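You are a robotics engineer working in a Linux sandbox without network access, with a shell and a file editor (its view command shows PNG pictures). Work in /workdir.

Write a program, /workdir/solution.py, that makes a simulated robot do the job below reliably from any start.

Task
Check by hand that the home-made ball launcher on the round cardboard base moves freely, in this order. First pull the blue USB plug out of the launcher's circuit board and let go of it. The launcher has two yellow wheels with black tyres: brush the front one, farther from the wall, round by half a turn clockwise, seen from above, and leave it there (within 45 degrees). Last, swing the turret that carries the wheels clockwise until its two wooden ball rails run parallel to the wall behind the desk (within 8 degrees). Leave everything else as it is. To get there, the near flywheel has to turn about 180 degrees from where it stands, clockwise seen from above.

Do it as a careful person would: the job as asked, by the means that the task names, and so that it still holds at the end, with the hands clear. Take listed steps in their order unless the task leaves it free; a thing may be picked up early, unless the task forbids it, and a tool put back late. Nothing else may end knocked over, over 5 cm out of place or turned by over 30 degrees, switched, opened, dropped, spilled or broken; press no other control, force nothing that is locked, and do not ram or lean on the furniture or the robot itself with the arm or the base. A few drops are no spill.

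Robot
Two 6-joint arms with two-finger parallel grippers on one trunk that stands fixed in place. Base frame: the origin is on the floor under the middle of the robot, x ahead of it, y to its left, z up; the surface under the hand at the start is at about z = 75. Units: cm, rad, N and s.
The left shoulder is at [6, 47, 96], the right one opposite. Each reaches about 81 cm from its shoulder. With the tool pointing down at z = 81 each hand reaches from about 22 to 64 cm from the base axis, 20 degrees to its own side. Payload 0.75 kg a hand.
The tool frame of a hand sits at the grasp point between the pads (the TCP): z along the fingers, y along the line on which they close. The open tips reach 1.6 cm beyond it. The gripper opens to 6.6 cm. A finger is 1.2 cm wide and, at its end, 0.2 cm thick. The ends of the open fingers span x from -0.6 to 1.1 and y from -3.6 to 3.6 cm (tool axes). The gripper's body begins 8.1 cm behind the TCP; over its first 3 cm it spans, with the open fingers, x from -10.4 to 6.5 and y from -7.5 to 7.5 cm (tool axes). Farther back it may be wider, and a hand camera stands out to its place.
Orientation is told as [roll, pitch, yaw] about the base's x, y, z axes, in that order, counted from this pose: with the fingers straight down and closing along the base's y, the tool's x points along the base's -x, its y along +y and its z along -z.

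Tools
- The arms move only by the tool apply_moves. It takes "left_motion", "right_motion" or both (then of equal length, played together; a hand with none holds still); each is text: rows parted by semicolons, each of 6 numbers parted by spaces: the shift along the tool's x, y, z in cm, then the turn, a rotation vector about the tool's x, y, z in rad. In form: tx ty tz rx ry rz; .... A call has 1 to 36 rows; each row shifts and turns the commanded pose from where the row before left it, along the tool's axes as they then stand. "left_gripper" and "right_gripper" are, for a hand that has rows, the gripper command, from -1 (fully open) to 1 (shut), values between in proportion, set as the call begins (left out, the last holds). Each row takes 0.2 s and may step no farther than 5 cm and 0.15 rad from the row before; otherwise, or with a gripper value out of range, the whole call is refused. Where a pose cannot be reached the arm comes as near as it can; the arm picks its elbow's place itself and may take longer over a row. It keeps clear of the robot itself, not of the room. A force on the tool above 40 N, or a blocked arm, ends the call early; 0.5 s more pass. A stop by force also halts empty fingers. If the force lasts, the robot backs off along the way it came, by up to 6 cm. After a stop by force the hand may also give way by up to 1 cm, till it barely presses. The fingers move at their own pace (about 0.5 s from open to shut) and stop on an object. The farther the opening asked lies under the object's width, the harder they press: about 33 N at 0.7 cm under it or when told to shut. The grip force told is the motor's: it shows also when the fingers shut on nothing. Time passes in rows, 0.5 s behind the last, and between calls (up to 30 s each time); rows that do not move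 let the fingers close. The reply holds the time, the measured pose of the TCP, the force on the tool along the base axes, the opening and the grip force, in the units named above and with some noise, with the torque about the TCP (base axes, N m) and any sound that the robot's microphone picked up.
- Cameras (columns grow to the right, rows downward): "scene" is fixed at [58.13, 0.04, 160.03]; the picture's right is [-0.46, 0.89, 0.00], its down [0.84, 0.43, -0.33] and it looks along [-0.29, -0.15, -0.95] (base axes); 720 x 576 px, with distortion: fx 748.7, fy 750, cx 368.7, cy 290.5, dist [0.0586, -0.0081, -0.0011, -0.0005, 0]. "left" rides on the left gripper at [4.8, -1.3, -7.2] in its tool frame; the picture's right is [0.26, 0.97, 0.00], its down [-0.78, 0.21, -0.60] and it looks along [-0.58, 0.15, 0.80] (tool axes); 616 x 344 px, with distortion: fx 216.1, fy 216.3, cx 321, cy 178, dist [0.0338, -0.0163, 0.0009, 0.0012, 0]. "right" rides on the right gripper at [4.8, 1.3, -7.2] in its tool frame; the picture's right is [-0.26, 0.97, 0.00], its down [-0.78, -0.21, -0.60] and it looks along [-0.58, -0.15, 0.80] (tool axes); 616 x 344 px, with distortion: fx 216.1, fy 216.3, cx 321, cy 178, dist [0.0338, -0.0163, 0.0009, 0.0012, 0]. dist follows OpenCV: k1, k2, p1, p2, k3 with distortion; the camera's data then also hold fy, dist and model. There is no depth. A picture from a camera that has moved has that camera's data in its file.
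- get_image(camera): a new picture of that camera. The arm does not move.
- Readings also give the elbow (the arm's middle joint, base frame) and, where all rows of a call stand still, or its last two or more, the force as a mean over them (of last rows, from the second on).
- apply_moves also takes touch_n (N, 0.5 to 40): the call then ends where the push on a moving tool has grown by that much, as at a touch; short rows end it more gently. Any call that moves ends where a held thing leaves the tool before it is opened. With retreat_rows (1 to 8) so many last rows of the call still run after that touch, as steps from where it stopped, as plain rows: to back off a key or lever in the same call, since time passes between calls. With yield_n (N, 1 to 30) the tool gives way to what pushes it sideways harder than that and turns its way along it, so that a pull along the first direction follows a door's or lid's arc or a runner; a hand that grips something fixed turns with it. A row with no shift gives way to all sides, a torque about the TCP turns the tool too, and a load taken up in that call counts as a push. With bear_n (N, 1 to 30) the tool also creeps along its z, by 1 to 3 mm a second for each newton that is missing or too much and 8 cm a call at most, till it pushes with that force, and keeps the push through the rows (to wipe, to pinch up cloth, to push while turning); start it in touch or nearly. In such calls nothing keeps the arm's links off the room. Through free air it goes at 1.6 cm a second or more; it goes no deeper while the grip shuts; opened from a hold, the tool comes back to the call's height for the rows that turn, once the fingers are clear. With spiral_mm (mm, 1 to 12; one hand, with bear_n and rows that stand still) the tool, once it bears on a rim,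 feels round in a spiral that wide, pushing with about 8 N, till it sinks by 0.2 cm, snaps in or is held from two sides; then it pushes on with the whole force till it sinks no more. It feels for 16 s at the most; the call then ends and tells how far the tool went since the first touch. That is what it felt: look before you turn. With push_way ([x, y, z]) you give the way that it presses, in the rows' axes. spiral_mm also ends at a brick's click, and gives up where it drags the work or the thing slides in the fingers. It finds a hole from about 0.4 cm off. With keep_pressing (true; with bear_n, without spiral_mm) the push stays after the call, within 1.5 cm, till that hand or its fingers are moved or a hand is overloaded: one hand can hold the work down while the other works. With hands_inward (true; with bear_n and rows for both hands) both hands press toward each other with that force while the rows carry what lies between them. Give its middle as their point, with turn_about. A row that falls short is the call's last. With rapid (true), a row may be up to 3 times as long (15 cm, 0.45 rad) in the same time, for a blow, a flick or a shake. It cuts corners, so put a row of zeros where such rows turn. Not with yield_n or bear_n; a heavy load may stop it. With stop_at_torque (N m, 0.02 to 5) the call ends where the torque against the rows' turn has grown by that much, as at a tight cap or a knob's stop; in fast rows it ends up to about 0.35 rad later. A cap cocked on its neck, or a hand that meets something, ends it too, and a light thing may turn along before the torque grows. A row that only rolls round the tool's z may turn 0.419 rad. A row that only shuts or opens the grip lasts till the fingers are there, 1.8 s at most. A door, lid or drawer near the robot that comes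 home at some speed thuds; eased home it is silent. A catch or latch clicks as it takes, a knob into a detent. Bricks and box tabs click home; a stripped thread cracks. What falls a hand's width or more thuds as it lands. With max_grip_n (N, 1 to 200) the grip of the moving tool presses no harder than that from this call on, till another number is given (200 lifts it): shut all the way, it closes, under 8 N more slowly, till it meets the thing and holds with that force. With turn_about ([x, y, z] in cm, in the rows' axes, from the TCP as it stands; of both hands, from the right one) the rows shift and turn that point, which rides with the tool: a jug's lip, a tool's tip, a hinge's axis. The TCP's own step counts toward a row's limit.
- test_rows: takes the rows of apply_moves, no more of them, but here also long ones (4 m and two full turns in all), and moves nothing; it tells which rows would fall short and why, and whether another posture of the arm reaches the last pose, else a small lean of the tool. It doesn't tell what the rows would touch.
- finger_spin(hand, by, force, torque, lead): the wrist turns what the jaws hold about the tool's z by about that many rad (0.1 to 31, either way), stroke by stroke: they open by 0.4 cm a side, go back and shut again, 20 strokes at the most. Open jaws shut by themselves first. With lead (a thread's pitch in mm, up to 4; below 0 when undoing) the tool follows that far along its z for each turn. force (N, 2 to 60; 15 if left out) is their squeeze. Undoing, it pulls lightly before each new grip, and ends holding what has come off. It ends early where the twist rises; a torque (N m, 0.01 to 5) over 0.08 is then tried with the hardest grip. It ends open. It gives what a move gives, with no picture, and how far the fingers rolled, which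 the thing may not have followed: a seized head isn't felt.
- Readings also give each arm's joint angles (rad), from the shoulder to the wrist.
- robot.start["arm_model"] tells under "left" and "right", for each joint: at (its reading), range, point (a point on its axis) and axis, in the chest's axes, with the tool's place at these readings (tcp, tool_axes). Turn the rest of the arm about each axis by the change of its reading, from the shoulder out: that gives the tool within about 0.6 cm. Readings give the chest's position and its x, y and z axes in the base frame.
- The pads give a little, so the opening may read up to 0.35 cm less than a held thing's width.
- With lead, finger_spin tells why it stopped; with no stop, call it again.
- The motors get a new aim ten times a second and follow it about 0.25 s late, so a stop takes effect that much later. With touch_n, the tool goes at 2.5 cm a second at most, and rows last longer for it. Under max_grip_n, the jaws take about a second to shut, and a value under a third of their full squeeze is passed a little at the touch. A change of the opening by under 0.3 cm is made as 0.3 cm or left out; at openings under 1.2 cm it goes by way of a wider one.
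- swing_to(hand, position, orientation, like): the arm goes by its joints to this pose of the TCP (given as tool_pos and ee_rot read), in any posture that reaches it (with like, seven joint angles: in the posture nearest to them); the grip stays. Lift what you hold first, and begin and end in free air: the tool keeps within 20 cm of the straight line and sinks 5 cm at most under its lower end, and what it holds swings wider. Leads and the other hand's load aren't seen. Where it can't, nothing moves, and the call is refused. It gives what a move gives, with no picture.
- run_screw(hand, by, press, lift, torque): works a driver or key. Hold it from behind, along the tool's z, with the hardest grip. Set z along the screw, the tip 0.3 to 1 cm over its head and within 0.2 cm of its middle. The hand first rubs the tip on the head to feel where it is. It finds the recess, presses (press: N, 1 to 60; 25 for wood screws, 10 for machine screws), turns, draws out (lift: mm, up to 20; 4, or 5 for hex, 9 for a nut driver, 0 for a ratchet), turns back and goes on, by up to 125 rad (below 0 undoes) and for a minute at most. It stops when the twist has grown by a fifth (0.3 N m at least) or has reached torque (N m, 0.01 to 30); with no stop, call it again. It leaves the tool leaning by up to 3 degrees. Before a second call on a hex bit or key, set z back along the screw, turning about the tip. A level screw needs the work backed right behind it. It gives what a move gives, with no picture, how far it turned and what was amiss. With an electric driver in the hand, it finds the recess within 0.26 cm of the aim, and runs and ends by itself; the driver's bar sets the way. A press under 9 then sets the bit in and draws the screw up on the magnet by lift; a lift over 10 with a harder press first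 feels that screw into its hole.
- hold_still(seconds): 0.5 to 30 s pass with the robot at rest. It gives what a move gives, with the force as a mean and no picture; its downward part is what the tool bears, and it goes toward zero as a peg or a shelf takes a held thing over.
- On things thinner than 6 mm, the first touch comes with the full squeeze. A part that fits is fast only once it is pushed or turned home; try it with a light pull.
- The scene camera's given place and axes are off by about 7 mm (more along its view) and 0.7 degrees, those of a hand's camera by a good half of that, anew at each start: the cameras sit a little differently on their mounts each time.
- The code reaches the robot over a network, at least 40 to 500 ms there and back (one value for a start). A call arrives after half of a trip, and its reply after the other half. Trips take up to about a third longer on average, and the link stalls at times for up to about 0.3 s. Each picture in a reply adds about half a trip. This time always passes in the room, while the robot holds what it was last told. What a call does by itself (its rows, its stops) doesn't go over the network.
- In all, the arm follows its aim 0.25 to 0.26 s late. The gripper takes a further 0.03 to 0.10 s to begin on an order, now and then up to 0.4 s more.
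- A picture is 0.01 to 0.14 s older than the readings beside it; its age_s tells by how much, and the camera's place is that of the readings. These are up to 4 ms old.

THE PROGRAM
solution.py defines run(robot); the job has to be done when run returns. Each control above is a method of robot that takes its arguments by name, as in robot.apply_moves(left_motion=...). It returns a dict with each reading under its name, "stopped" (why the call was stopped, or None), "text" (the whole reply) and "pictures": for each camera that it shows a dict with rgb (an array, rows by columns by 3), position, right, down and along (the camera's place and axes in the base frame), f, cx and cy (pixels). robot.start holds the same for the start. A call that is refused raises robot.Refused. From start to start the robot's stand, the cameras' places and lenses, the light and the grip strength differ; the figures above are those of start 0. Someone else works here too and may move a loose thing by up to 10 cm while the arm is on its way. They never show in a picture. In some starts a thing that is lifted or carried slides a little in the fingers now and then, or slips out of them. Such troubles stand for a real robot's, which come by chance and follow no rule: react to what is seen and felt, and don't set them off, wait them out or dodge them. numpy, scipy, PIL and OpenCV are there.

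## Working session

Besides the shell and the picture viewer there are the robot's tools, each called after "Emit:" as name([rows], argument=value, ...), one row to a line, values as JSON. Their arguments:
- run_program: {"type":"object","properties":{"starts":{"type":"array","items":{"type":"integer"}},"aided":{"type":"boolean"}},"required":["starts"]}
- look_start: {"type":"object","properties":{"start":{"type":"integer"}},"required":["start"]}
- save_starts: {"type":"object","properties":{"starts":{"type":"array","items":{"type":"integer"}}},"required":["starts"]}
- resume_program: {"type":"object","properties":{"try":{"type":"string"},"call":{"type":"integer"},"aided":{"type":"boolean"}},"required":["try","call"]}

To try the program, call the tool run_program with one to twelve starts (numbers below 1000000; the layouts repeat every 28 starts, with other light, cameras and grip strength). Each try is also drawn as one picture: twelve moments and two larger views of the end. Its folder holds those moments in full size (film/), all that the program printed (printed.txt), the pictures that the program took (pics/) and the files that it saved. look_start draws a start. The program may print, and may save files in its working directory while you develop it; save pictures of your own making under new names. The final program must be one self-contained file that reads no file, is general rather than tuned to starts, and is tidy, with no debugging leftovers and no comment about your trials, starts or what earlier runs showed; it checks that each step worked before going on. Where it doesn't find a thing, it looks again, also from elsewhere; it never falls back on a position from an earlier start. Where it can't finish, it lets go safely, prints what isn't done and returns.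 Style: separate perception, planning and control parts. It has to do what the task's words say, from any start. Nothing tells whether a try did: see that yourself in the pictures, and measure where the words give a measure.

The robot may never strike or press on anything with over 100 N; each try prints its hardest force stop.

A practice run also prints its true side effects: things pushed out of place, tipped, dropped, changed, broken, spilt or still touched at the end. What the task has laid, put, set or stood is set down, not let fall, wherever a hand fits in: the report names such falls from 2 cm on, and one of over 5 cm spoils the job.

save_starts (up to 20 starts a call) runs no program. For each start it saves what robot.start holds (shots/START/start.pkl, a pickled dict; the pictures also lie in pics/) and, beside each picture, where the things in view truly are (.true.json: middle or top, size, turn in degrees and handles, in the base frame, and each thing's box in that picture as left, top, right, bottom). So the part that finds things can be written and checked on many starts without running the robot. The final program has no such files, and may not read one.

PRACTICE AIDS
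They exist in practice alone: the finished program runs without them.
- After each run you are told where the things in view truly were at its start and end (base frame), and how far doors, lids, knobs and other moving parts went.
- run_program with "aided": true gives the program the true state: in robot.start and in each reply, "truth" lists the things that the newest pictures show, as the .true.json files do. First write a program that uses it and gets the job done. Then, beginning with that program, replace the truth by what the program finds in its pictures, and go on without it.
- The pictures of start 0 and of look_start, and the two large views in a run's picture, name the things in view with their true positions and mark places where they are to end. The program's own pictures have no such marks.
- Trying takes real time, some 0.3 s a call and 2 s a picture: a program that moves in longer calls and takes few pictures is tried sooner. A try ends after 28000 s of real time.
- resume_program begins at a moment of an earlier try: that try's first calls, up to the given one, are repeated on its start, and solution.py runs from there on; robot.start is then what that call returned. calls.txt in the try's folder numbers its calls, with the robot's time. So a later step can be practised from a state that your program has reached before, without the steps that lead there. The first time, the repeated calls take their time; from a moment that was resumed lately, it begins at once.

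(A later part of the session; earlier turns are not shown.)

```bash
cd /workdir && ls && wc -l src/*.py && cat src/final.py
```

```text
e1.py
e2.py
e3.py
fing.pkl
kin.py
lib0.py
lib1.py
lib2.py
lib3.py
map.pkl
pics
runs
sfm.py
shots
solution.py
src
start0
tools.py
v
   22 src/dev.py
   28 src/exp1.py
  573 src/final.py
   64 src/fingfit.py
   80 src/vis0.py
  767 total
"""Unplug the ball launcher, brush its near flywheel round by half a turn and swing its turret.

The launcher stands loose, so the left hand holds its cardboard base down while the right hand
pulls the plug. Everything is found from the two yellow wheel rims and the plug's blue body.
Lengths are in cm, angles in rad and forces in N.
"""
from dataclasses import dataclass, replace

import cv2
import numpy as np
from scipy.ndimage import map_coordinates
from scipy.optimize import least_squares
from scipy.spatial.transform import Rotation

DEG = np.pi / 180
UP = np.array([0.0, 0.0, 1.0])

# The launcher's shape. Heights count from the top of the near wheel. Turret axes: from the
# turret's pivot, x from the near wheel to the far one. Base axes: x along the plug, inward.
RIM_RADIUS = 2.53
SPOKES = 5
NEAR_WHEEL = np.array([-7.06, -0.47, 0.0])      # turret axes
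WHEEL_TO_WHEEL = np.array([10.5, 0.0, 0.2])     # turret axes
CROSSBAR = np.array([-7.9, -9.07, -3.25])       # turret axes: free end of the rails' crossbar
PLUG = np.array([-9.3, -8.8, -14.65])           # base axes: middle of the seated plug
PLUG_TOP = 0.55                                 # over its middle
BARE_CARDBOARD = np.array([-7.6, 5.6, -15.65])  # base axes: between motor driver and pedestal
TURRET_TRAVEL = 30 * DEG

# The gripper's shape, in tool axes.
FINGERTIP = np.array([-0.47, 0.0, 1.25])        # lowest corner of the shut, tilted fingers
FINGER_END_Z = 1.44
# Outline of the finger nearer to the camera and of the other: x of the end's upper corner,
# slope of the edge behind it, x of the lower corner, slope of the edge behind that.
FINGER_OUTLINES = ((0.89, 0.23, -0.14, -0.13), (0.88, 0.10, -0.05, -0.23))
OPEN, AJAR, SHUT = -1.0, 0.05, 1.0


class Failure(Exception):
    """A step could not be done."""


def wrap(angle, period=2 * np.pi):
    return (angle + period / 2) % period - period / 2


def turn(vector):
    return cv2.Rodrigues(np.asarray(vector, float))[0]


def turn_vector(matrix):
    return Rotation.from_matrix(matrix).as_rotvec()


def bearing(vector):
    return np.arctan2(vector[1], vector[0])


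# ------------------------------------------------------------------------------------------
# Perception
# ------------------------------------------------------------------------------------------

@dataclass
class View:
    """A picture with its lens and the pose of its camera."""
    rgb: np.ndarray
    lens: np.ndarray
    distortion: np.ndarray
    origin: np.ndarray
    axes: np.ndarray

    @classmethod
    def of(cls, picture):
        lens = np.array([[picture["f"], 0, picture["cx"]],
                         [0, picture.get("fy", picture["f"]), picture["cy"]], [0, 0, 1.0]])
        return cls(np.asarray(picture["rgb"]), lens, np.array(picture.get("dist", [0] * 5), float),
                   np.array(picture["position"], float),
                   np.array([picture["right"], picture["down"], picture["along"]], float).T)

    def moved(self, position, rotation):
        return replace(self, origin=position + rotation @ self.origin, axes=rotation @ self.axes)

    def rays(self, pixels):
        pixels = np.asarray(pixels, float).reshape(-1, 1, 2)
        flat = cv2.undistortPoints(pixels, self.lens, self.distortion)[:, 0]
        return np.c_[flat, np.ones(len(flat))] @ self.axes.T

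    def on_level(self, pixels, height):
        rays = self.rays(pixels)
        return self.origin + rays * (height - self.origin[2]) / np.minimum(rays[:, 2:], -1e-3)

    def project(self, points):
        local = (np.asarray(points, float) - self.origin) @ self.axes
        x, y = np.moveaxis(local[..., :2] / np.maximum(local[..., 2:], 1e-3), -1, 0)
        k1, k2, p1, p2, k3 = self.distortion
        r2 = np.minimum(x * x + y * y, 3.5)
        gain = 1 + r2 * (k1 + r2 * (k2 + r2 * k3))
        bent = np.stack([x * gain + 2 * p1 * x * y + p2 * (r2 + 2 * x * x),
                         y * gain + 2 * p2 * x * y + p1 * (r2 + 2 * y * y)], -1)
        return bent * np.diag(self.lens)[:2] + self.lens[:2, 2]

    def sample(self, layer, points, outside=np.nan):
        pixels = self.project(points)
        return map_coordinates(layer, [pixels[..., 1], pixels[..., 0]], order=1, cval=outside)

    def channels(self):
        return np.moveaxis(cv2.GaussianBlur(self.rgb.astype(np.float32), (0, 0), 0.7), -1, 0)


@dataclass
class Rim:
    """A yellow wheel rim: its centre in space and the pixels of its outer edge."""
    centre: np.ndarray
    edge: np.ndarray


def yellow_layers(view):
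    """How strongly yellow each pixel is, and whether it has the wheels' colour."""
    red, green, blue = view.channels()
    strength = np.minimum(red, green) - blue
    mask = (strength > 0.42 * np.maximum(red, green) + 6) & (green > 0.62 * red) & (green < 1.15 * red)
    return strength, mask.astype(np.float32)


def rings(centre, radii, count=72):
    angles = np.arange(count) * 2 * np.pi / count
    return centre + np.multiply.outer(radii, np.c_[np.cos(angles), np.sin(angles), 0 * angles])


def outer_circle(points):
    """The circle through three of these points that most of the others lie on."""
    a, b, c = points[np.random.default_rng(0).integers(len(points), size=(3, 300))]
    sides = np.stack([b - a, c - a], 1)
    sums = np.stack([(b * b - a * a).sum(1), (c * c - a * a).sum(1)], 1) / 2
    centres = (np.linalg.pinv(sides) @ sums[..., None])[..., 0]
    radii = np.linalg.norm(a - centres, axis=1) + 1e-9
    off = np.linalg.norm(points - centres[:, None], axis=2) / radii[:, None] - 1
    votes = (abs(off) < 0.05).sum(1) - 0.3 * (off > 0.1).sum(1)
    best = np.argmax(votes * (radii < 0.8 * np.ptp(points, axis=0).max()))
    return centres[best], radii[best]


def trace_rim(view, strength, mask, centre):
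    """Follow the edge between rim and tyre round a rough centre; the size gives the range."""
    for _ in range(2):
        spokes = rings(centre, np.linspace(0.75, 1.25, 51) * RIM_RADIUS).swapaxes(0, 1)
        edge = []
        for points, level, yellow in zip(spokes, view.sample(strength, spokes), view.sample(mask, spokes)):
            inside = np.flatnonzero(yellow > 0.5)
            if len(inside) < 3 or inside[-1] > 46 or np.isnan(level).any():
                continue
            first = max(inside[-1] - 18, 0)
            peak = first + level[first:inside[-1] + 1].argmax()
            half = (level[peak] + level[peak:].min()) / 2
            past = peak + np.argmax(level[peak:] < half)
            if past > peak:
                share = (level[past - 1] - half) / (level[past - 1] - level[past])
                edge.append(points[past - 1] + share * (points[past] - points[past - 1]))
        if len(edge) < 25:
            return None
        edge = np.array(edge)
        fit = least_squares(lambda c: np.linalg.norm(edge[:, :2] - c[:2], axis=1) - c[2],
                            [*centre[:2], RIM_RADIUS], loss="cauchy", f_scale=0.05)
        edge = edge[abs(fit.fun) < 0.17]
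        centre = view.origin + (np.r_[fit.x[:2], centre[2]] - view.origin) * RIM_RADIUS / fit.x[2]
    return Rim(centre, view.project(edge)) if len(edge) >= 30 else None


def find_rims(view):
    """All level yellow rims with a dark tyre round them."""
    strength, mask = yellow_layers(view)
    grey = view.rgb.mean(2)
    blobs = cv2.morphologyEx(mask.astype(np.uint8), cv2.MORPH_CLOSE, np.ones((3, 3), np.uint8))
    rims = []
    for outline in cv2.findContours(blobs, cv2.RETR_EXTERNAL, cv2.CHAIN_APPROX_NONE)[0]:
        if cv2.contourArea(cv2.convexHull(outline)) < 250:
            continue
        rays = view.rays(outline)
        if (rays[:, 2] > -0.15 * np.linalg.norm(rays, axis=1)).any():
            continue
        middle, radius = outer_circle(rays[:, :2] / -rays[:, 2:])
        rim = trace_rim(view, strength, mask, view.origin + np.r_[middle, -1] * RIM_RADIUS / radius)
        if rim is None:
            continue
        face = rings(rim.centre, [0.3, 0.8, 2.35])
        tyre = np.nanmedian(view.sample(grey, rings(rim.centre, [2.9])))
        if (tyre < 0.75 * np.nanpercentile(view.sample(grey, face), 70)
                and np.nanmean(view.sample(mask, face)) > 0.4):
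            rims.append(rim)
    return rims


def find_wheels(view, expected=None):
    """The near and the far wheel, or None for either. Seen alone, a wheel counts as the near one
    only where that is expected."""
    rims = sorted(find_rims(view), key=lambda rim: rim.centre[0])
    for index, near in enumerate(rims):
        for far in rims[index + 1:]:
            apart = far.centre - near.centre
            if abs(np.hypot(*apart[:2]) - WHEEL_TO_WHEEL[0]) < 2.5 and abs(apart[2]) < 4:
                return near, far
    close = [rim for rim in rims if expected is not None and np.hypot(*(rim.centre - expected)[:2]) < 5]
    return (close[0] if close else None), None


def wheel_line(view, near, far):
    """The bearing from the near wheel to the far one."""
    centre = view.on_level(view.project(far.centre), near.centre[2] + WHEEL_TO_WHEEL[2])[0]
    return bearing(centre - near.centre)


def spoke_phase(view, centre):
    """The bearing of the wheel's spokes, known up to their spacing; None if they don't show."""
    yellow = view.sample(yellow_layers(view)[0], rings(centre - 0.2 * UP, [1.3, 1.5, 1.7, 1.9], 120), 0.0)
    waves = np.fft.rfft(yellow.mean(0))
    if abs(waves[SPOKES]) < 0.4 * np.linalg.norm(waves[1:]):
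        return None
    return -np.angle(waves[SPOKES]) / SPOKES


def find_plug(view, guess, heading, reach):
    """The middle of the plug within reach of a guess and at its height, or None."""
    cell = 0.05
    red, green, blue = view.channels()
    blueness = np.clip(((blue - np.maximum(red, green)) / (blue + 15) - 0.08) / 0.15, 0, 1)
    along, across = np.meshgrid(np.arange(-2.2, 2.61, cell), np.arange(-1.3, 1.31, cell), indexing="ij")
    body = (along > -1.0) & (along < 1.4) & (abs(across) < 0.65)
    sleeve = (along <= -1.0) & (abs(across) < 0.35)
    around = ~body & (along > -1.0) | (abs(across) > 0.7)
    template = (body + 0.5 * sleeve - 0.6 * around) / body.sum()
    x, y = np.meshgrid(np.arange(-2.2 - reach, 2.61 + reach, cell),
                       np.arange(-1.3 - reach, 1.31 + reach, cell), indexing="ij")
    axes = turn(heading * UP)
    patch = view.sample(blueness, guess + np.stack([x, y, 0 * x + PLUG_TOP], -1) @ axes.T, 0.0)
    match = cv2.matchTemplate(patch.astype(np.float32), template.astype(np.float32), cv2.TM_CCORR)
    match = cv2.GaussianBlur(match, (0, 0), 2)
    best = np.unravel_index(match.argmax(), match.shape)
    if match[best] < 0.25:
        return None
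    return guess + axes @ np.r_[np.array(best) * cell - reach, 0]


def wall_normal(views, wheel):
    """The bearing square to the wall, from the long level edges behind the launcher, or None."""
    bearings, weights = [], []
    for view in views:
        grey = cv2.cvtColor(view.rgb, cv2.COLOR_RGB2GRAY)
        lines = cv2.createLineSegmentDetector().detect(grey)[0]
        for ends in [] if lines is None else lines.reshape(-1, 2, 2):
            length = np.linalg.norm(ends[1] - ends[0])
            rays = view.rays(ends)
            if length < 30 or (rays[:, 2] > -0.3 * np.linalg.norm(rays, axis=1)).any():
                continue
            a, b = view.on_level(ends, wheel[2] + BARE_CARDBOARD[2])
            normal = wrap(bearing(b - a) - np.pi / 2, np.pi)
            if min(a[0], b[0]) > wheel[0] + 20 and abs(normal) < 30 * DEG:
                bearings.append(normal)
                weights.append(length)
    bearings, weights = np.array(bearings), np.array(weights)
    if not len(bearings):
        return None
    agree = abs(bearings[:, None] - bearings) < 1.5 * DEG
    best = agree[np.argmax(agree @ weights)]
    return np.average(bearings[best], weights=weights[best]) if weights[best].sum() > 200 else None


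def finger_edges(half_opening, camera_side):
    """Points along the three edges that outline each open finger, in tool axes."""
    steps = np.linspace(0.15, 1, 24)[:, None]
    edges = []
    for side, (upper_x, upper_slope, lower_x, lower_slope) in zip((camera_side, -camera_side), FINGER_OUTLINES):
        upper = np.array([upper_x, half_opening, FINGER_END_Z])
        lower = np.array([lower_x, half_opening + 0.03, FINGER_END_Z])
        edges += [points * [1, side, 1] for points in (
            upper + steps * 2.2 * np.array([upper_slope, 0.35, -1]),
            lower + steps * 4.5 * np.array([lower_slope, 0, -1]),
            upper + (steps - 0.075) * (lower - upper))]
    return np.array(edges)


def camera_mount_shift(views, half_opening):
    """How far a hand camera sits from its stated place, from the outline of the open fingers.
    The views are in tool axes."""
    edges = finger_edges(half_opening, np.sign(views[0].origin[1]))
    slopes = []
    for view in views:
        image = cv2.GaussianBlur(np.log(view.rgb.astype(np.float32) + 20), (0, 0), 1.0)
        slopes.append([cv2.Sobel(image, cv2.CV_32F, *order) / 8 for order in ((1, 0), (0, 1))])
    best = np.zeros(3)
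    for step, counts in ((0.15, (7, 7, 14)), (0.05, (3, 3, 4)), (0.015, (3, 3, 3))):
        grid = np.stack(np.meshgrid(*[np.arange(-n, n + 1) * step for n in counts]), -1).reshape(-1, 3)
        shifts = best + grid @ views[0].axes.T
        pixels = views[0].project(edges - shifts[:, None, None]).astype(np.float32)
        way = pixels[:, :, -1:] - pixels[:, :, :1]
        score = 0
        for pair in slopes:
            du, dv = [cv2.remap(slope, pixels.reshape(len(shifts), -1, 2), None, cv2.INTER_LINEAR)
                      .reshape(*pixels.shape[:-1], 3) for slope in pair]
            across = ((du * way[..., 1:] - dv * way[..., :1]) ** 2).sum(-1)
            along = ((du * way[..., :1] + dv * way[..., 1:]) ** 2).sum(-1)
            score = score + ((across - along) / (across + along + 0.04 ** 2)).mean(2) @ ([1, 1, 0.3] * 2)
        best = shifts[np.argmax(score)]
    return best


def fit_joint_offsets(arm, shots, expected):
    """The joint offsets under which all shots show the wheels level and in one place.
    Gives the offsets, the near wheel and the wheel line, or None if the shots don't agree."""
    offsets, centre, line = arm.offsets, expected, None
    for _ in range(2):
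        seen = []
        for shot in shots:
            view = arm.view(shot, offsets)
            near, far = find_wheels(view, centre)
            if near:
                seen.append((shot, near, far))
                centre = near.centre
                line = wheel_line(view, near, far) if far else line
        if len(seen) < 3:
            return None

        def misfit(x):
            errors = [x[:6] / JOINT_OFFSET_SPREAD, x[9:10], x[10:] / 0.12]
            for (shot, *rims), slack in zip(seen, x[10:].reshape(-1, 3)):
                view = arm.view(shot, x[:6])
                for rim, place in zip(rims, (0, turn(x[9] * UP) @ WHEEL_TO_WHEEL)):
                    if rim:
                        middle = x[6:9] + slack + place
                        radii = np.linalg.norm(view.on_level(rim.edge, middle[2]) - middle, axis=1)
                        errors.append(np.arcsinh((radii - RIM_RADIUS) / 0.08) * 0.7)
            return np.concatenate(errors)

        x = least_squares(misfit, np.r_[offsets, centre, line or 0, np.zeros(3 * len(seen))],
                          x_scale="jac", max_nfev=40).x
        offsets, centre, line = x[:6], x[6:9], None if line is None else x[9]
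    return (offsets, centre, line) if abs(x[10:]).max() < 0.4 else None


# ------------------------------------------------------------------------------------------
# Planning
# ------------------------------------------------------------------------------------------

def attitude(tilt, yaw=0.0, spin=np.pi):
    """Tool axes with the fingers tilted forward from straight down; the usual spin puts the
    camera on top."""
    return turn(yaw * UP) @ turn([0, -tilt, 0]) @ np.diag([-1.0, 1.0, -1.0]) @ turn(spin * UP)


@dataclass
class Turret:
    """Where the near wheel's top is, and the bearing from it to the far wheel."""
    wheel: np.ndarray
    line: float

    @property
    def pivot(self):
        return self.wheel - turn(self.line * UP) @ NEAR_WHEEL

    def swung(self, angle):
        return Turret(self.pivot + turn((self.line + angle) * UP) @ NEAR_WHEEL, self.line + angle)

    def on_base(self, point, heading):
        return self.pivot + turn(heading * UP) @ point

    def heading_of_base(self, seated_plug):
        return wrap(bearing(seated_plug - self.pivot) - bearing(PLUG))


def turning_over(start, side):
    """From fingers down to camera on top, drawn back from the desk."""
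    place = np.array([min(start[0], 29.0), side * 20.0, 103.0])
    return [(np.r_[place[:2], start[2]], attitude(0, 0, 0)), (place, attitude(30 * DEG, 0, 0)),
            (place, attitude(50 * DEG, 0, side * np.pi / 2)), (place, attitude(62 * DEG, -side * 15 * DEG))]


def parking(wheel, side):
    return wheel + [-17, side * 18, 8], attitude(62 * DEG, -side * 15 * DEG)


def survey_poses(wheel, side):
    """Views of the wheels from the side, from high up and from close by."""
    return [(wheel + [x, side * y, z], attitude(tilt * DEG, -side * yaw * DEG))
            for x, y, z, tilt, yaw in ((-11, 9, 7, 72, 10), (-7, 4, 15, 55, 15), (-10, 1, 7, 60, 5), (-4, 3, 5, 58, 15))]


def wheel_view_pose(wheel):
    return wheel + [-4, -3, 7], attitude(60 * DEG, 15 * DEG)


def plug_pose(plug, heading, back=0.0, up=0.0):
    """The right hand round the plug's body, or back from there and above it."""
    return plug + turn(heading * UP) @ [-0.8 - back, 0, 0.35 + up], attitude(58 * DEG, heading)


def tip_pose(point, axes):
    return point - axes @ FINGERTIP, axes


def hold_pose(spot, heading, back=0.0, up=0.0):
    """The left fingertips on the cardboard, or back from there and above it."""
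    yaw = heading - 8 * DEG
    return tip_pose(spot + turn(yaw * UP) @ [-back, 0, up], attitude(60 * DEG, yaw))


def stroke_poses(turret, angle, up=0.0):
    """The right fingertips on a clockwise arc over the wheel's face. It lies where the push
    points at the turret's pivot, so that the turret stays."""
    middle = bearing(turret.wheel - turret.pivot) + np.pi / 2
    return [tip_pose(turret.wheel + [2.35 * np.cos(a), 2.35 * np.sin(a), up], attitude(50 * DEG, 15 * DEG))
            for a in middle + np.linspace(angle / 2, -angle / 2, 7)]


def crossbar_pose(turret, up=0.0):
    """The right hand round the free end of the crossbar, or above it."""
    axes = turn(turret.line * UP)
    return turret.pivot + axes @ (CROSSBAR + [-0.3 * up, 0, 0.3 + up]), attitude(48 * DEG, turret.line)


# ------------------------------------------------------------------------------------------
# Control
# ------------------------------------------------------------------------------------------

JOINTS = [0, 1, 3, 4, 5, 6]
JOINT_OFFSET_SPREAD = np.array([1.2, 1.2, 1.2, 3, 3, 3]) * DEG
FRICTION_LEAD = np.array([0.003, 0.020, 0.008, 0.003, 0.004, 0.004])
JOINT_STIFFNESS = np.array([450.0, 220.0, 265.0, 80.0, 300.0, 40.0])    # N m / rad


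class Arm:
    """One arm with its camera. Poses are corrected for the joint offsets, and each soft joint
    is aimed ahead of its goal by as much as its friction was last seen to hold it back."""

    def __init__(self, robot, name):
        self.robot, self.name, self.side = robot, name, 1 if name == "left" else -1
        self.reply = robot.start
        self.model = {key: np.array(robot.start["arm_model"][name][key], float)
                      for key in ("at", "range", "point", "axis", "tcp", "tool_axes")}
        self.offsets, self.mount_shift = np.zeros(6), np.zeros(3)
        self.aim = self.joints
        self.leads = np.array([-FRICTION_LEAD, FRICTION_LEAD])
        self.sounds = ""

    def read(self, what):
        return self.reply[f"{self.name}_{what}"]

    @property
    def joints(self):
        return np.array(self.read("joint angles"))[JOINTS]

    @property
    def pose(self):
        return self.forward(self.joints + self.offsets)

    def forward(self, joints):
        model, rotation = self.model, np.eye(3)
        position = np.array(self.robot.start["chest position"], float)
        for index, angle in zip(JOINTS, joints):
            axis, point = model["axis"][index], model["point"][index]
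            step = turn(axis / np.linalg.norm(axis) * (angle - model["at"][index]))
            position, rotation = position + rotation @ (point - step @ point), rotation @ step
        return position + rotation @ model["tcp"], rotation @ model["tool_axes"].T

    def inverse(self, position, rotation, near):
        def miss(joints):
            place, axes = self.forward(joints + self.offsets)
            return np.r_[place - position, 14 * (axes - rotation).ravel()]

        low, high = self.model["range"][JOINTS].T + [[0.04], [-0.04]]
        return least_squares(miss, np.clip(near, low + 1e-3, high - 1e-3), bounds=(low, high),
                             method="dogbox", xtol=1e-5).x

    def shoot(self):
        """A picture in tool axes, with the joint angles at which it was taken."""
        view = View.of(self.robot.get_image(camera=self.name)["pictures"][self.name])
        axes = Rotation.from_euler("xyz", self.read("ee_rot")).as_matrix() @ np.diag([-1.0, 1.0, -1.0])
        return view.moved(-axes.T @ self.read("tool_pos"), axes.T), self.joints

    def view(self, shot, offsets=None):
        view, joints = shot
        position, rotation = self.forward(joints + (self.offsets if offsets is None else offsets))
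        return view.moved(position + rotation @ self.mount_shift, rotation)

    def look(self):
        return self.view(self.shoot())

    def play(self, aims, grip=None, **options):
        """Run through these joint aims, one row each where the robot allows that."""
        rows, ends = [], []
        for start, end in zip([self.aim] + aims, aims):
            (a, axes_a), (b, axes_b) = self.forward(start), self.forward(end)
            spin = turn_vector(axes_a.T @ axes_b)
            count = 1 + int(max(np.linalg.norm(b - a) / 4.5, np.linalg.norm(spin) / 0.14))
            for k in range(count):
                rows.append(np.r_[(axes_a @ turn(spin * k / count)).T @ (b - a), spin] / count)
                ends.append(start + (end - start) * (k + 1) / count)
        if grip is not None:
            options[f"{self.name}_gripper"] = grip
        for first in range(0, len(rows), 36):
            motion = ";".join(" ".join(f"{value:.5f}" for value in row) for row in rows[first:first + 36])
            self.reply = self.robot.apply_moves(**{f"{self.name}_motion": motion}, **options)
            self.sounds += str(self.reply.get("heard") or "")
            if self.reply["stopped"]:
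                self.aim = self.joints
                return False
            self.aim = ends[first:first + 36][-1]
        return True

    def joint_path(self, poses, step):
        path, (position, rotation) = [self.joints], self.pose
        for index, (goal, axes) in enumerate(poses, 1):
            spin = turn_vector(rotation.T @ axes)
            count = 1 + int(max(np.linalg.norm(goal - position) / step, np.linalg.norm(spin) / 0.12))
            shares = np.arange(1, count + 1) / count
            if index == len(poses) and step > 1:
                shares = np.r_[shares[:-1], 1 - np.array([0.45, 0.15, 0]) / count]
            for share in shares:
                path.append(self.inverse(position + share * (goal - position),
                                         rotation @ turn(share * spin), path[-1]))
            position, rotation = goal, axes

    def move(self, *poses, step=3.0, grip=None, load=None):
        """Go through these poses by steps of this length. With a load (N, downward) the hand
        is in touch with something. Tells whether it ran to the end."""
        path = self.joint_path(poses, step)
        push = np.zeros(6) if load is None else self.push(load)
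        lead, aims = np.clip(self.aim - path[0], *self.leads), []
        for start, end in zip(path, path[1:]):
            wanted = np.where(end - start > 2e-4, self.leads[1], np.where(end - start < -2e-4, self.leads[0], lead))
            if abs(start + wanted + push - (aims[-1] if aims else self.aim)).max() > 0.01:
                aims.append(start + wanted + push)
            aims.append(end + wanted + push)
            lead = wanted
        done = self.play(aims, grip)
        if done and load is None:
            self.learn_leads(path)
        return done

    def learn_leads(self, path):
        lead = self.aim - self.joints
        for joint, way in enumerate((path[-1] > path[-2]).astype(int)):
            moved = (self.joints - path[0])[joint] * (2 * way - 1) > 0.004
            change = lead[joint] - self.leads[way, joint]
            if moved or change * (2 * way - 1) > 0:
                self.leads[way, joint] += change
                self.leads[1 - way, joint] += change / 2
        self.leads = np.sort(self.leads, axis=0)

    def go(self, pose, within=0.3, **options):
        """Go to a pose in free air and close in on it."""
        for _ in range(3):
            if not self.move(pose, **options):
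                raise Failure(f"the {self.name} hand was stopped on its way")
            miss = np.linalg.norm(self.pose[0] - pose[0])
            if miss < within:
                return
        if miss > within + 0.7:
            raise Failure(f"the {self.name} hand does not get to where it is needed")

    def push(self, force):
        """The change of the joint aims that presses straight down with this force."""
        joints = self.joints
        height = self.forward(joints)[0][2]
        levers = np.array([self.forward(joints + nudge)[0][2] - height for nudge in np.eye(6) * 1e-4]) / 1e-2
        return -force * levers / JOINT_STIFFNESS

    def lean(self, change, rows=4):
        return self.play([self.aim + change * min(k / rows, 1) for k in range(1, rows + 3)])

    def grip(self, command, **options):
        self.play([self.aim] * 4, command, **options)
        return self.read("gripper_width")
```

```bash
cd /workdir && cat src/exp1.py src/dev.py tools.py && cat sfm.py && ls runs
```

```text
def run(robot):
    import time
    L,R=Arm(robot,'left'),Arm(robot,'right')
    v=View.of(robot.start['pictures']['scene']); wheel=sorted(find_rims(v),key=lambda r:r.centre[0])[0].centre
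    note('scene',wheel)
    for a in(L,R): a.move(*turning_over(a.pose[0],a.side),grip=OPEN); note(a.name,a.pose[0],a.leads*1e3)
    for a in(L,R):
        shots=[]
        for p in survey_poses(wheel,a.side):
            a.move(p); shots.append(a.shoot()); note('survey',a.name,a.pose[0]-p[0])
        t=time.time()
        a.mount_shift=camera_mount_shift([s[0] for s in shots],a.read('gripper_width')/2); t1=time.time()
        f=fit_joint_offsets(a,shots,wheel); note('fit',a.name,a.mount_shift,f[0]/DEG,f[1],f[2] and f[2]/DEG,t1-t,time.time()-t1)
        a.offsets=f[0]
        if a is L:
            spot=f[1]+[6.5,2.8,0]+BARE_CARDBOARD
            a.move(parking(f[1],1),grip=SHUT); a.move(hold_pose(spot,0,13,9))
            for bu in((6,4.5),(2,2)):
                p=hold_pose(spot,0,*bu); a.go(p); a.look(); note('hold',a.pose[0],a.pose[0]-p[0])
            a.move(hold_pose(spot,0,13,9),parking(f[1],1))
        else:
            T=Turret(f[1],f[2]); w=wall_normal([a.view(s) for s in shots],f[1]); note('wall',w and w/DEG)
            g=T.on_base(PLUG,T.line-15*DEG); a.move((f[1]+[-12,-6,4],attitude(58*DEG)),grip=AJAR)
            for bu in((6.5,7),(3.5,4),(.3,2)):
                p=plug_pose(g,0,*bu); a.go(p,.15); g=find_plug(a.look(),g,0,3); note('plug',g,g-T.wheel,a.pose[0]-p[0])
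            a.move(plug_pose(g,0,6.5,7),parking(f[1],-1))


class Tap:
    """Dev only: records replies."""
    def __init__(s,robot): s._r=robot; s.start=robot.start; s.Refused=robot.Refused; s.log=[robot.start]
    def __getattr__(s,n):
        def call(**kw):
            r=getattr(s._r,n)(**kw); s.log.append(dict(r,args=kw,notes=[])); return r
        return call
def note(*a):
    TAP.log[-1].setdefault('notes',[]).append(a)
    print(*[np.round(x,2) if isinstance(x,(float,np.ndarray)) else x for x in a])
def truths():
    for r in TAP.log[::-1]:
        if r.get('pictures'): return {t['name']:t for t in r.get('truth',[])}
_run=run
def run(robot):
    import pickle
    global TAP
    TAP=Tap(robot); np.set_printoptions(precision=2,suppress=True,linewidth=170)
    try: _run(TAP)
    finally: pickle.dump(TAP.log,open('log.pkl','wb'))
import cv2, numpy as np, json, pickle
def load(s): return pickle.load(open(f'/workdir/shots/{s}/start.pkl','rb'))
def truth(s):
    d={}
    for c in ('left','right','scene'):
        for t in json.load(open(f'/workdir/shots/{s}/pics/000_{c}.true.json'))['things']:
            d[t['name']]=t
    return d
def montage(ims,cols,path):
    h=max(i.shape[0] for i in ims); w=max(i.shape[1] for i in ims)
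    rows=(len(ims)+cols-1)//cols
    M=np.zeros((rows*h,cols*w,3),np.uint8)
    for k,i in enumerate(ims):
        M[k//cols*h:k//cols*h+i.shape[0],k%cols*w:k%cols*w+i.shape[1]]=i
    cv2.imwrite(path,M[:,:,::-1])
import glob
def sheet(run,cam='right',sel=None,k=1.4,cols=2,crop=None,out='v/a.png'):
    fs=sorted(glob.glob(f'/workdir/runs/{run}*/pics/*{cam}.png'))
    if sel is not None: fs=[fs[i] for i in sel if -len(fs)<=i<len(fs)]
    ims=[]
    for f in fs:
        i=cv2.imread(f)[:,:,::-1]
        if crop: i=i[crop[1]:crop[3],crop[0]:crop[2]]
        i=cv2.resize(i,None,fx=k,fy=k,interpolation=cv2.INTER_CUBIC).copy()
        cv2.putText(i,f.split('/')[-1][:3],(3,18),0,.6,(255,255,0),2); ims.append(i)
    montage(ims,cols,out)
def log(run): return pickle.load(open(sorted(glob.glob(f'/workdir/runs/{run}*/log.pkl'))[0],'rb'))
def camR(p): return np.array([p['right'],p['down'],p['along']])
def camK(p): return np.array([[p['f'],0,p['cx']],[0,p['fy'],p['cy']],[0,0,1.]])
def proj(p,X):
    X=np.atleast_2d(np.array(X,float)); c=(X-p['position'])@camR(p).T
    return cv2.projectPoints(c,np.zeros(3),np.zeros(3),camK(p),np.array(p['dist'],float))[0][:,0]
def jac(m,q):
    from lib1 import fk,Rot
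    P,O=fk(m,q);J=[]
    for i in(0,1,3,4,5,6):
        d=np.zeros(7);d[i]=1e-5;P1,O1=fk(m,q+d);J.append(np.r_[(P1-P)/100,Rot.from_matrix(O1@O.T).as_rotvec()]/1e-5)
    return np.array(J).T
def taus(run,h,t0,t1,s=0):
    am=load(s)['arm_model'][h];prev=None
    for r in log(run):
        if 'time' in r and h+'_joint angles' in r:
            q=np.array(r[h+'_joint angles'])
            if t0<=r['time']<=t1: print(r['time'],'dq',np.round(np.delete(q-prev,2)*1e3),'tau',np.round(jac(am,q).T@np.r_[r[h+'_ft_force'],r[h+'_wrist_torque']],2))
            prev=q
    print('per N of Fx',np.round(jac(am,q)[0],2),'Fz',np.round(jac(am,q)[2],2))
"""dev only: landmark map of the desk, to measure true camera poses"""
from tools import *
from scipy.spatial.transform import Rotation as Rot
from scipy.optimize import least_squares
from scipy.sparse import lil_matrix, coo_matrix
import scipy.sparse as sp, scipy.sparse.linalg as spl
sift=cv2.SIFT_create(contrastThreshold=0.015)
def feats(p,n=2500):
    g=cv2.cvtColor(p['rgb'],cv2.COLOR_RGB2GRAY)
    g=cv2.createCLAHE(2,(6,6)).apply(g)
    kp,d=sift.detectAndCompute(g,None)
    o=np.argsort([-k.response for k in kp])[:n]
    uv=np.array([kp[i].pt for i in o])-0.25; d=d[o]; d=np.sqrt(d/d.sum(1,keepdims=True))
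    xy=cv2.undistortPoints(uv[:,None],camK(p),np.array(p['dist'],float))[:,0]
    return uv,xy,d.astype(np.float32)
def match(a,b,r=.8):
    S=a@b.T; j=S.argmax(1); s1=S[np.arange(len(a)),j]; back=S.argmax(0)
    S[np.arange(len(a)),j]=-1; s2=S.max(1)
    ok=(np.sqrt(np.maximum(2-2*s1,0))<r*np.sqrt(2-2*s2))&(back[j]==np.arange(len(a)))
    return np.c_[np.nonzero(ok)[0],j[ok]]
def shift(s): return np.array(truth(s)['usb plug']['centre'])-[45.3,-5.9,76.7]
def tri(Cs,Rs,xy):
    A=np.zeros((3,3));b=np.zeros(3)
    for C,R,x in zip(Cs,Rs,xy):
        d=R.T@np.r_[x,1];d/=np.linalg.norm(d);P=np.eye(3)-np.outer(d,d);A+=P;b+=P@C
    return np.linalg.solve(A+1e-9*np.eye(3),b)
def skew(v):
    S=np.zeros((len(v),3,3));S[:,0,1]=-v[:,2];S[:,0,2]=v[:,1];S[:,1,0]=v[:,2];S[:,1,2]=-v[:,0];S[:,2,0]=-v[:,1];S[:,2,1]=v[:,0];return S
def ba(C,R,X,ci,pi,xy,f,C0,R0,sC,sR,scale,iters=8):
    nc=len(C)
    for it in range(iters):
        c=np.einsum('nij,nj->ni',R[ci],X[pi]-C[ci]); z=np.maximum(c[:,2],1)
        r=(c[:,:2]/z[:,None]-xy)*f[ci][:,None]; e=np.linalg.norm(r,axis=1)
        w=1/np.sqrt(1+(e/scale)**2)/0.5
        D=np.zeros((len(c),2,3));D[:,0,0]=D[:,1,1]=1/z;D[:,:,2]=-c[:,:2]/z[:,None]**2;D*=(f[ci]*w)[:,None,None]
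        JX=D@R[ci];Jr=-D@skew(c)
        V=np.concatenate([Jr,-JX,JX],2)
        col=np.concatenate([ci[:,None]*6+np.arange(6),6*nc+pi[:,None]*3+np.arange(3)],1)
        rows=np.arange(2*len(c)).reshape(-1,2,1)+0*col[:,None]
        J=coo_matrix((V.ravel(),(rows.ravel(),(col[:,None]+0*rows).ravel())),shape=(2*len(c),6*nc+3*len(X))).tocsr()
        pr=np.c_[Rot.from_matrix(R@R0.transpose(0,2,1)).as_rotvec(),C-C0].ravel(); pw=np.c_[np.repeat(1/sR[:,None],3,1),np.repeat(1/sC[:,None],3,1)].ravel()**2
        H=(J.T@J).tocsr();g=J.T@(r*w[:,None]).ravel();g[:6*nc]+=pw*pr
        A=H[:6*nc,:6*nc].toarray()+np.diag(pw);B=H[:6*nc,6*nc:]
        Dm=np.zeros((len(X),3,3));np.add.at(Dm,pi,JX.transpose(0,2,1)@JX);Dm+=0.05*np.eye(3)
        Di=sp.bsr_matrix((np.linalg.inv(Dm),np.arange(len(X)),np.arange(len(X)+1))).tocsr()
        BD=B@Di;dc=-np.linalg.solve(A-(BD@B.T).toarray(),g[:6*nc]-BD@g[6*nc:]);dx=-Di@(g[6*nc:]+B.T@dc)
        dc=dc.reshape(-1,6);R=Rot.from_rotvec(dc[:,:3]).as_matrix()@R;C=C+dc[:,3:];X=X+dx.reshape(-1,3)
    return C,R,X,e
if __name__=='__main__':
    np.set_printoptions(precision=2,suppress=True)
    P=[]
    for s in range(28):
        S=load(s)
        for c in('scene','right','left'):
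            if c!='scene' and s>9: continue
            p=dict(S['pictures'][c]);p['position']=p['position']-shift(s);p['tag']=(s,c);p['hand']=c!='scene';P.append(p)
    for run in('003','004'):
        for k,r in enumerate(log(run)):
            for c,p in r['pictures'].items():
                if c!='scene': p=dict(p);p['tag']=(run,k);p['hand']=True;P.append(p)
    F=[feats(p) for p in P];n=len(P)
    C0=np.array([p['position'] for p in P]);R0=Rot.from_matrix(np.array([camR(p) for p in P])).as_matrix();f=np.array([p['f'] for p in P])
    M={}
    for i in range(n):
        for j in range(i):
            m=match(F[i][2],F[j][2])
            if len(m)<12: continue
            a=np.c_[F[i][1][m[:,0]],np.ones(len(m))]@R0[i];b=np.c_[F[j][1][m[:,1]],np.ones(len(m))]@R0[j]
            a/=np.linalg.norm(a,axis=1)[:,None];b/=np.linalg.norm(b,axis=1)[:,None]
            t=C0[j]-C0[i];ab=(a*b).sum(1);s=(a@t-ab*(b@t))/(1-ab**2+1e-9);u=(ab*(a@t)-b@t)/(1-ab**2+1e-9)
            Xa=C0[i]+s[:,None]*a;Xb=C0[j]+u[:,None]*b
            ok=(s>4)&(u>4)&(np.linalg.norm(Xa-Xb,axis=1)<6)&(Xa[:,2]<100)&(Xa[:,2]>62)&(Xa[:,0]>36)&(Xa[:,0]<110)
            m=m[ok]
            if len(m)<12: continue
            E,k=cv2.findEssentialMat(F[i][1][m[:,0]],F[j][1][m[:,1]],np.eye(3),cv2.RANSAC,.999,1.0/min(f[i],f[j]))
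            if k is None or k.sum()<12: continue
            M[i,j]=m[k.ravel()>0]
    par={};mem={}
    def find(a):
        if a not in par: par[a]=a;mem[a]={a[0]}
        while par[a]!=a: a=par[a]
        return a
    for (i,j),m in sorted(M.items(),key=lambda x:-len(x[1])):
        for a,b in m:
            ra,rb=find((i,a)),find((j,b))
            if ra!=rb and not mem[ra]&mem[rb]: par[ra]=rb;mem[rb]|=mem[ra]
    T={}
    for a in list(par): T.setdefault(find(a),[]).append(a)
    T=[t for t in T.values() if len(t)>=3];print(len(T),'tracks')
    X=np.array([tri([C0[i] for i,k in t],[R0[i] for i,k in t],[F[i][1][k] for i,k in t]) for t in T])
    keep=(X[:,2]>60)&(X[:,2]<105)&(X[:,0]>35);T=[t for t,k in zip(T,keep) if k];X=X[keep]
    ci=np.array([i for t in T for i,k in t]);ki=np.array([k for t in T for i,k in t]);pi=np.array([q for q,t in enumerate(T) for _ in t]);xy=np.array([F[i][1][k] for i,k in zip(ci,ki)])
    hand=np.array([p['hand'] for p in P]);sC=np.where(hand,2,.7);sR=np.where(hand,.1,.012)
    C,R=C0.copy(),R0.copy()
    for sc in(30,10,4,2,1,.7): 
        C,R,X,e=ba(C,R,X,ci,pi,xy,f,C0,R0,sC,sR,sc);print(sc,np.median(e))
    good=e<1.5
    cnt=np.bincount(pi[good],minlength=len(X));good&=cnt[pi]>=3
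    for i,p in enumerate(P):
        if p['hand']: print(p['tag'],(good&(ci==i)).sum(),'dC',C[i]-C0[i],'drot(base)',np.degrees(Rot.from_matrix(R[i].T@R0[i]).as_rotvec()))
    pickle.dump(dict(X=X,pi=pi[good],ci=ci[good],D=np.array([F[i][2][k] for i,k in zip(ci[good],ki[good])]),C=C,R=R,tags=[p['tag'] for p in P],hand=hand),open('map.pkl','wb'))
_map=None
def locate(p,s=0):
    """true pose (C,R) of a picture in the base frame of start s"""
    global _map
    if _map is None: _map=pickle.load(open('/workdir/map.pkl','rb'))
    m=_map;uv,xy,d=feats(p);S=d@m['D'].T
    j=S.argmax(1);s1=S.max(1);pj=m['pi'][j]
    S[m['pi'][None]==pj[:,None]]=-1;s2=S.max(1)
    ok=np.sqrt(np.maximum(2-2*s1,0))<.85*np.sqrt(2-2*s2)
    X=m['X'][pj[ok]]+shift(s%28 if s<28 else s);x=xy[ok].astype(float)
    if len(X)<10: return None
    g,rv,tv,inl=cv2.solvePnPRansac(X,x,np.eye(3),None,iterationsCount=2000,reprojectionError=2/p['f'],flags=cv2.SOLVEPNP_AP3P)
    if not g or len(inl)<10: return None
    rv,tv=cv2.solvePnPRefineLM(X[inl[:,0]],x[inl[:,0]],np.eye(3),None,rv,tv)
    R=cv2.Rodrigues(rv)[0];return -R.T@tv[:,0],R,len(inl)
def truepic(p,s=0):
    r=locate(p,s)
    if r is None: return None
    q=dict(p);q['position']=r[0];q['right'],q['down'],q['along']=r[1];return q
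def mappic(run,k):
    m=pickle.load(open('/workdir/map.pkl','rb'));i=m['tags'].index((run,k))
    q=dict(log(run)[k]['pictures']['right'] if isinstance(run,str) else load(run)['pictures'][k]);q['position']=m['C'][i];q['right'],q['down'],q['along']=m['R'][i];return q
def ortho(p,z,x0,x1,y0,y1,k=60,grid=1):
    X,Y=np.meshgrid(np.arange(x1,x0,-1/k),np.arange(y1,y0,-1/k),indexing='ij')
    uv=proj(p,np.c_[X.ravel(),Y.ravel(),np.full(X.size,z)]).reshape(X.shape+(2,)).astype(np.float32)
    im=cv2.remap(p['rgb'],uv[...,0],uv[...,1],cv2.INTER_CUBIC)
    if grid:
        for x in np.arange(np.ceil(x0),x1,grid):
            r=int((x1-x)*k);cv2.putText(im,'%g'%x,(0,r),0,.4,(255,255,255))
            for y in np.arange(np.ceil(y0),y1,grid): cv2.circle(im,(int((y1-y)*k),r),1,(255,255,255),-1)
        for y in np.arange(np.ceil(y0),y1,grid): cv2.putText(im,'%g'%y,(int((y1-y)*k),10),0,.4,(255,255,255))
    return im
003_start0
004_start0
005_start0
006_start0
007_start0
007_start2
008_start0
009_start0
010_start0
011_start0
012_start0
013_start0
014_start0
015_start0
015_start2
```

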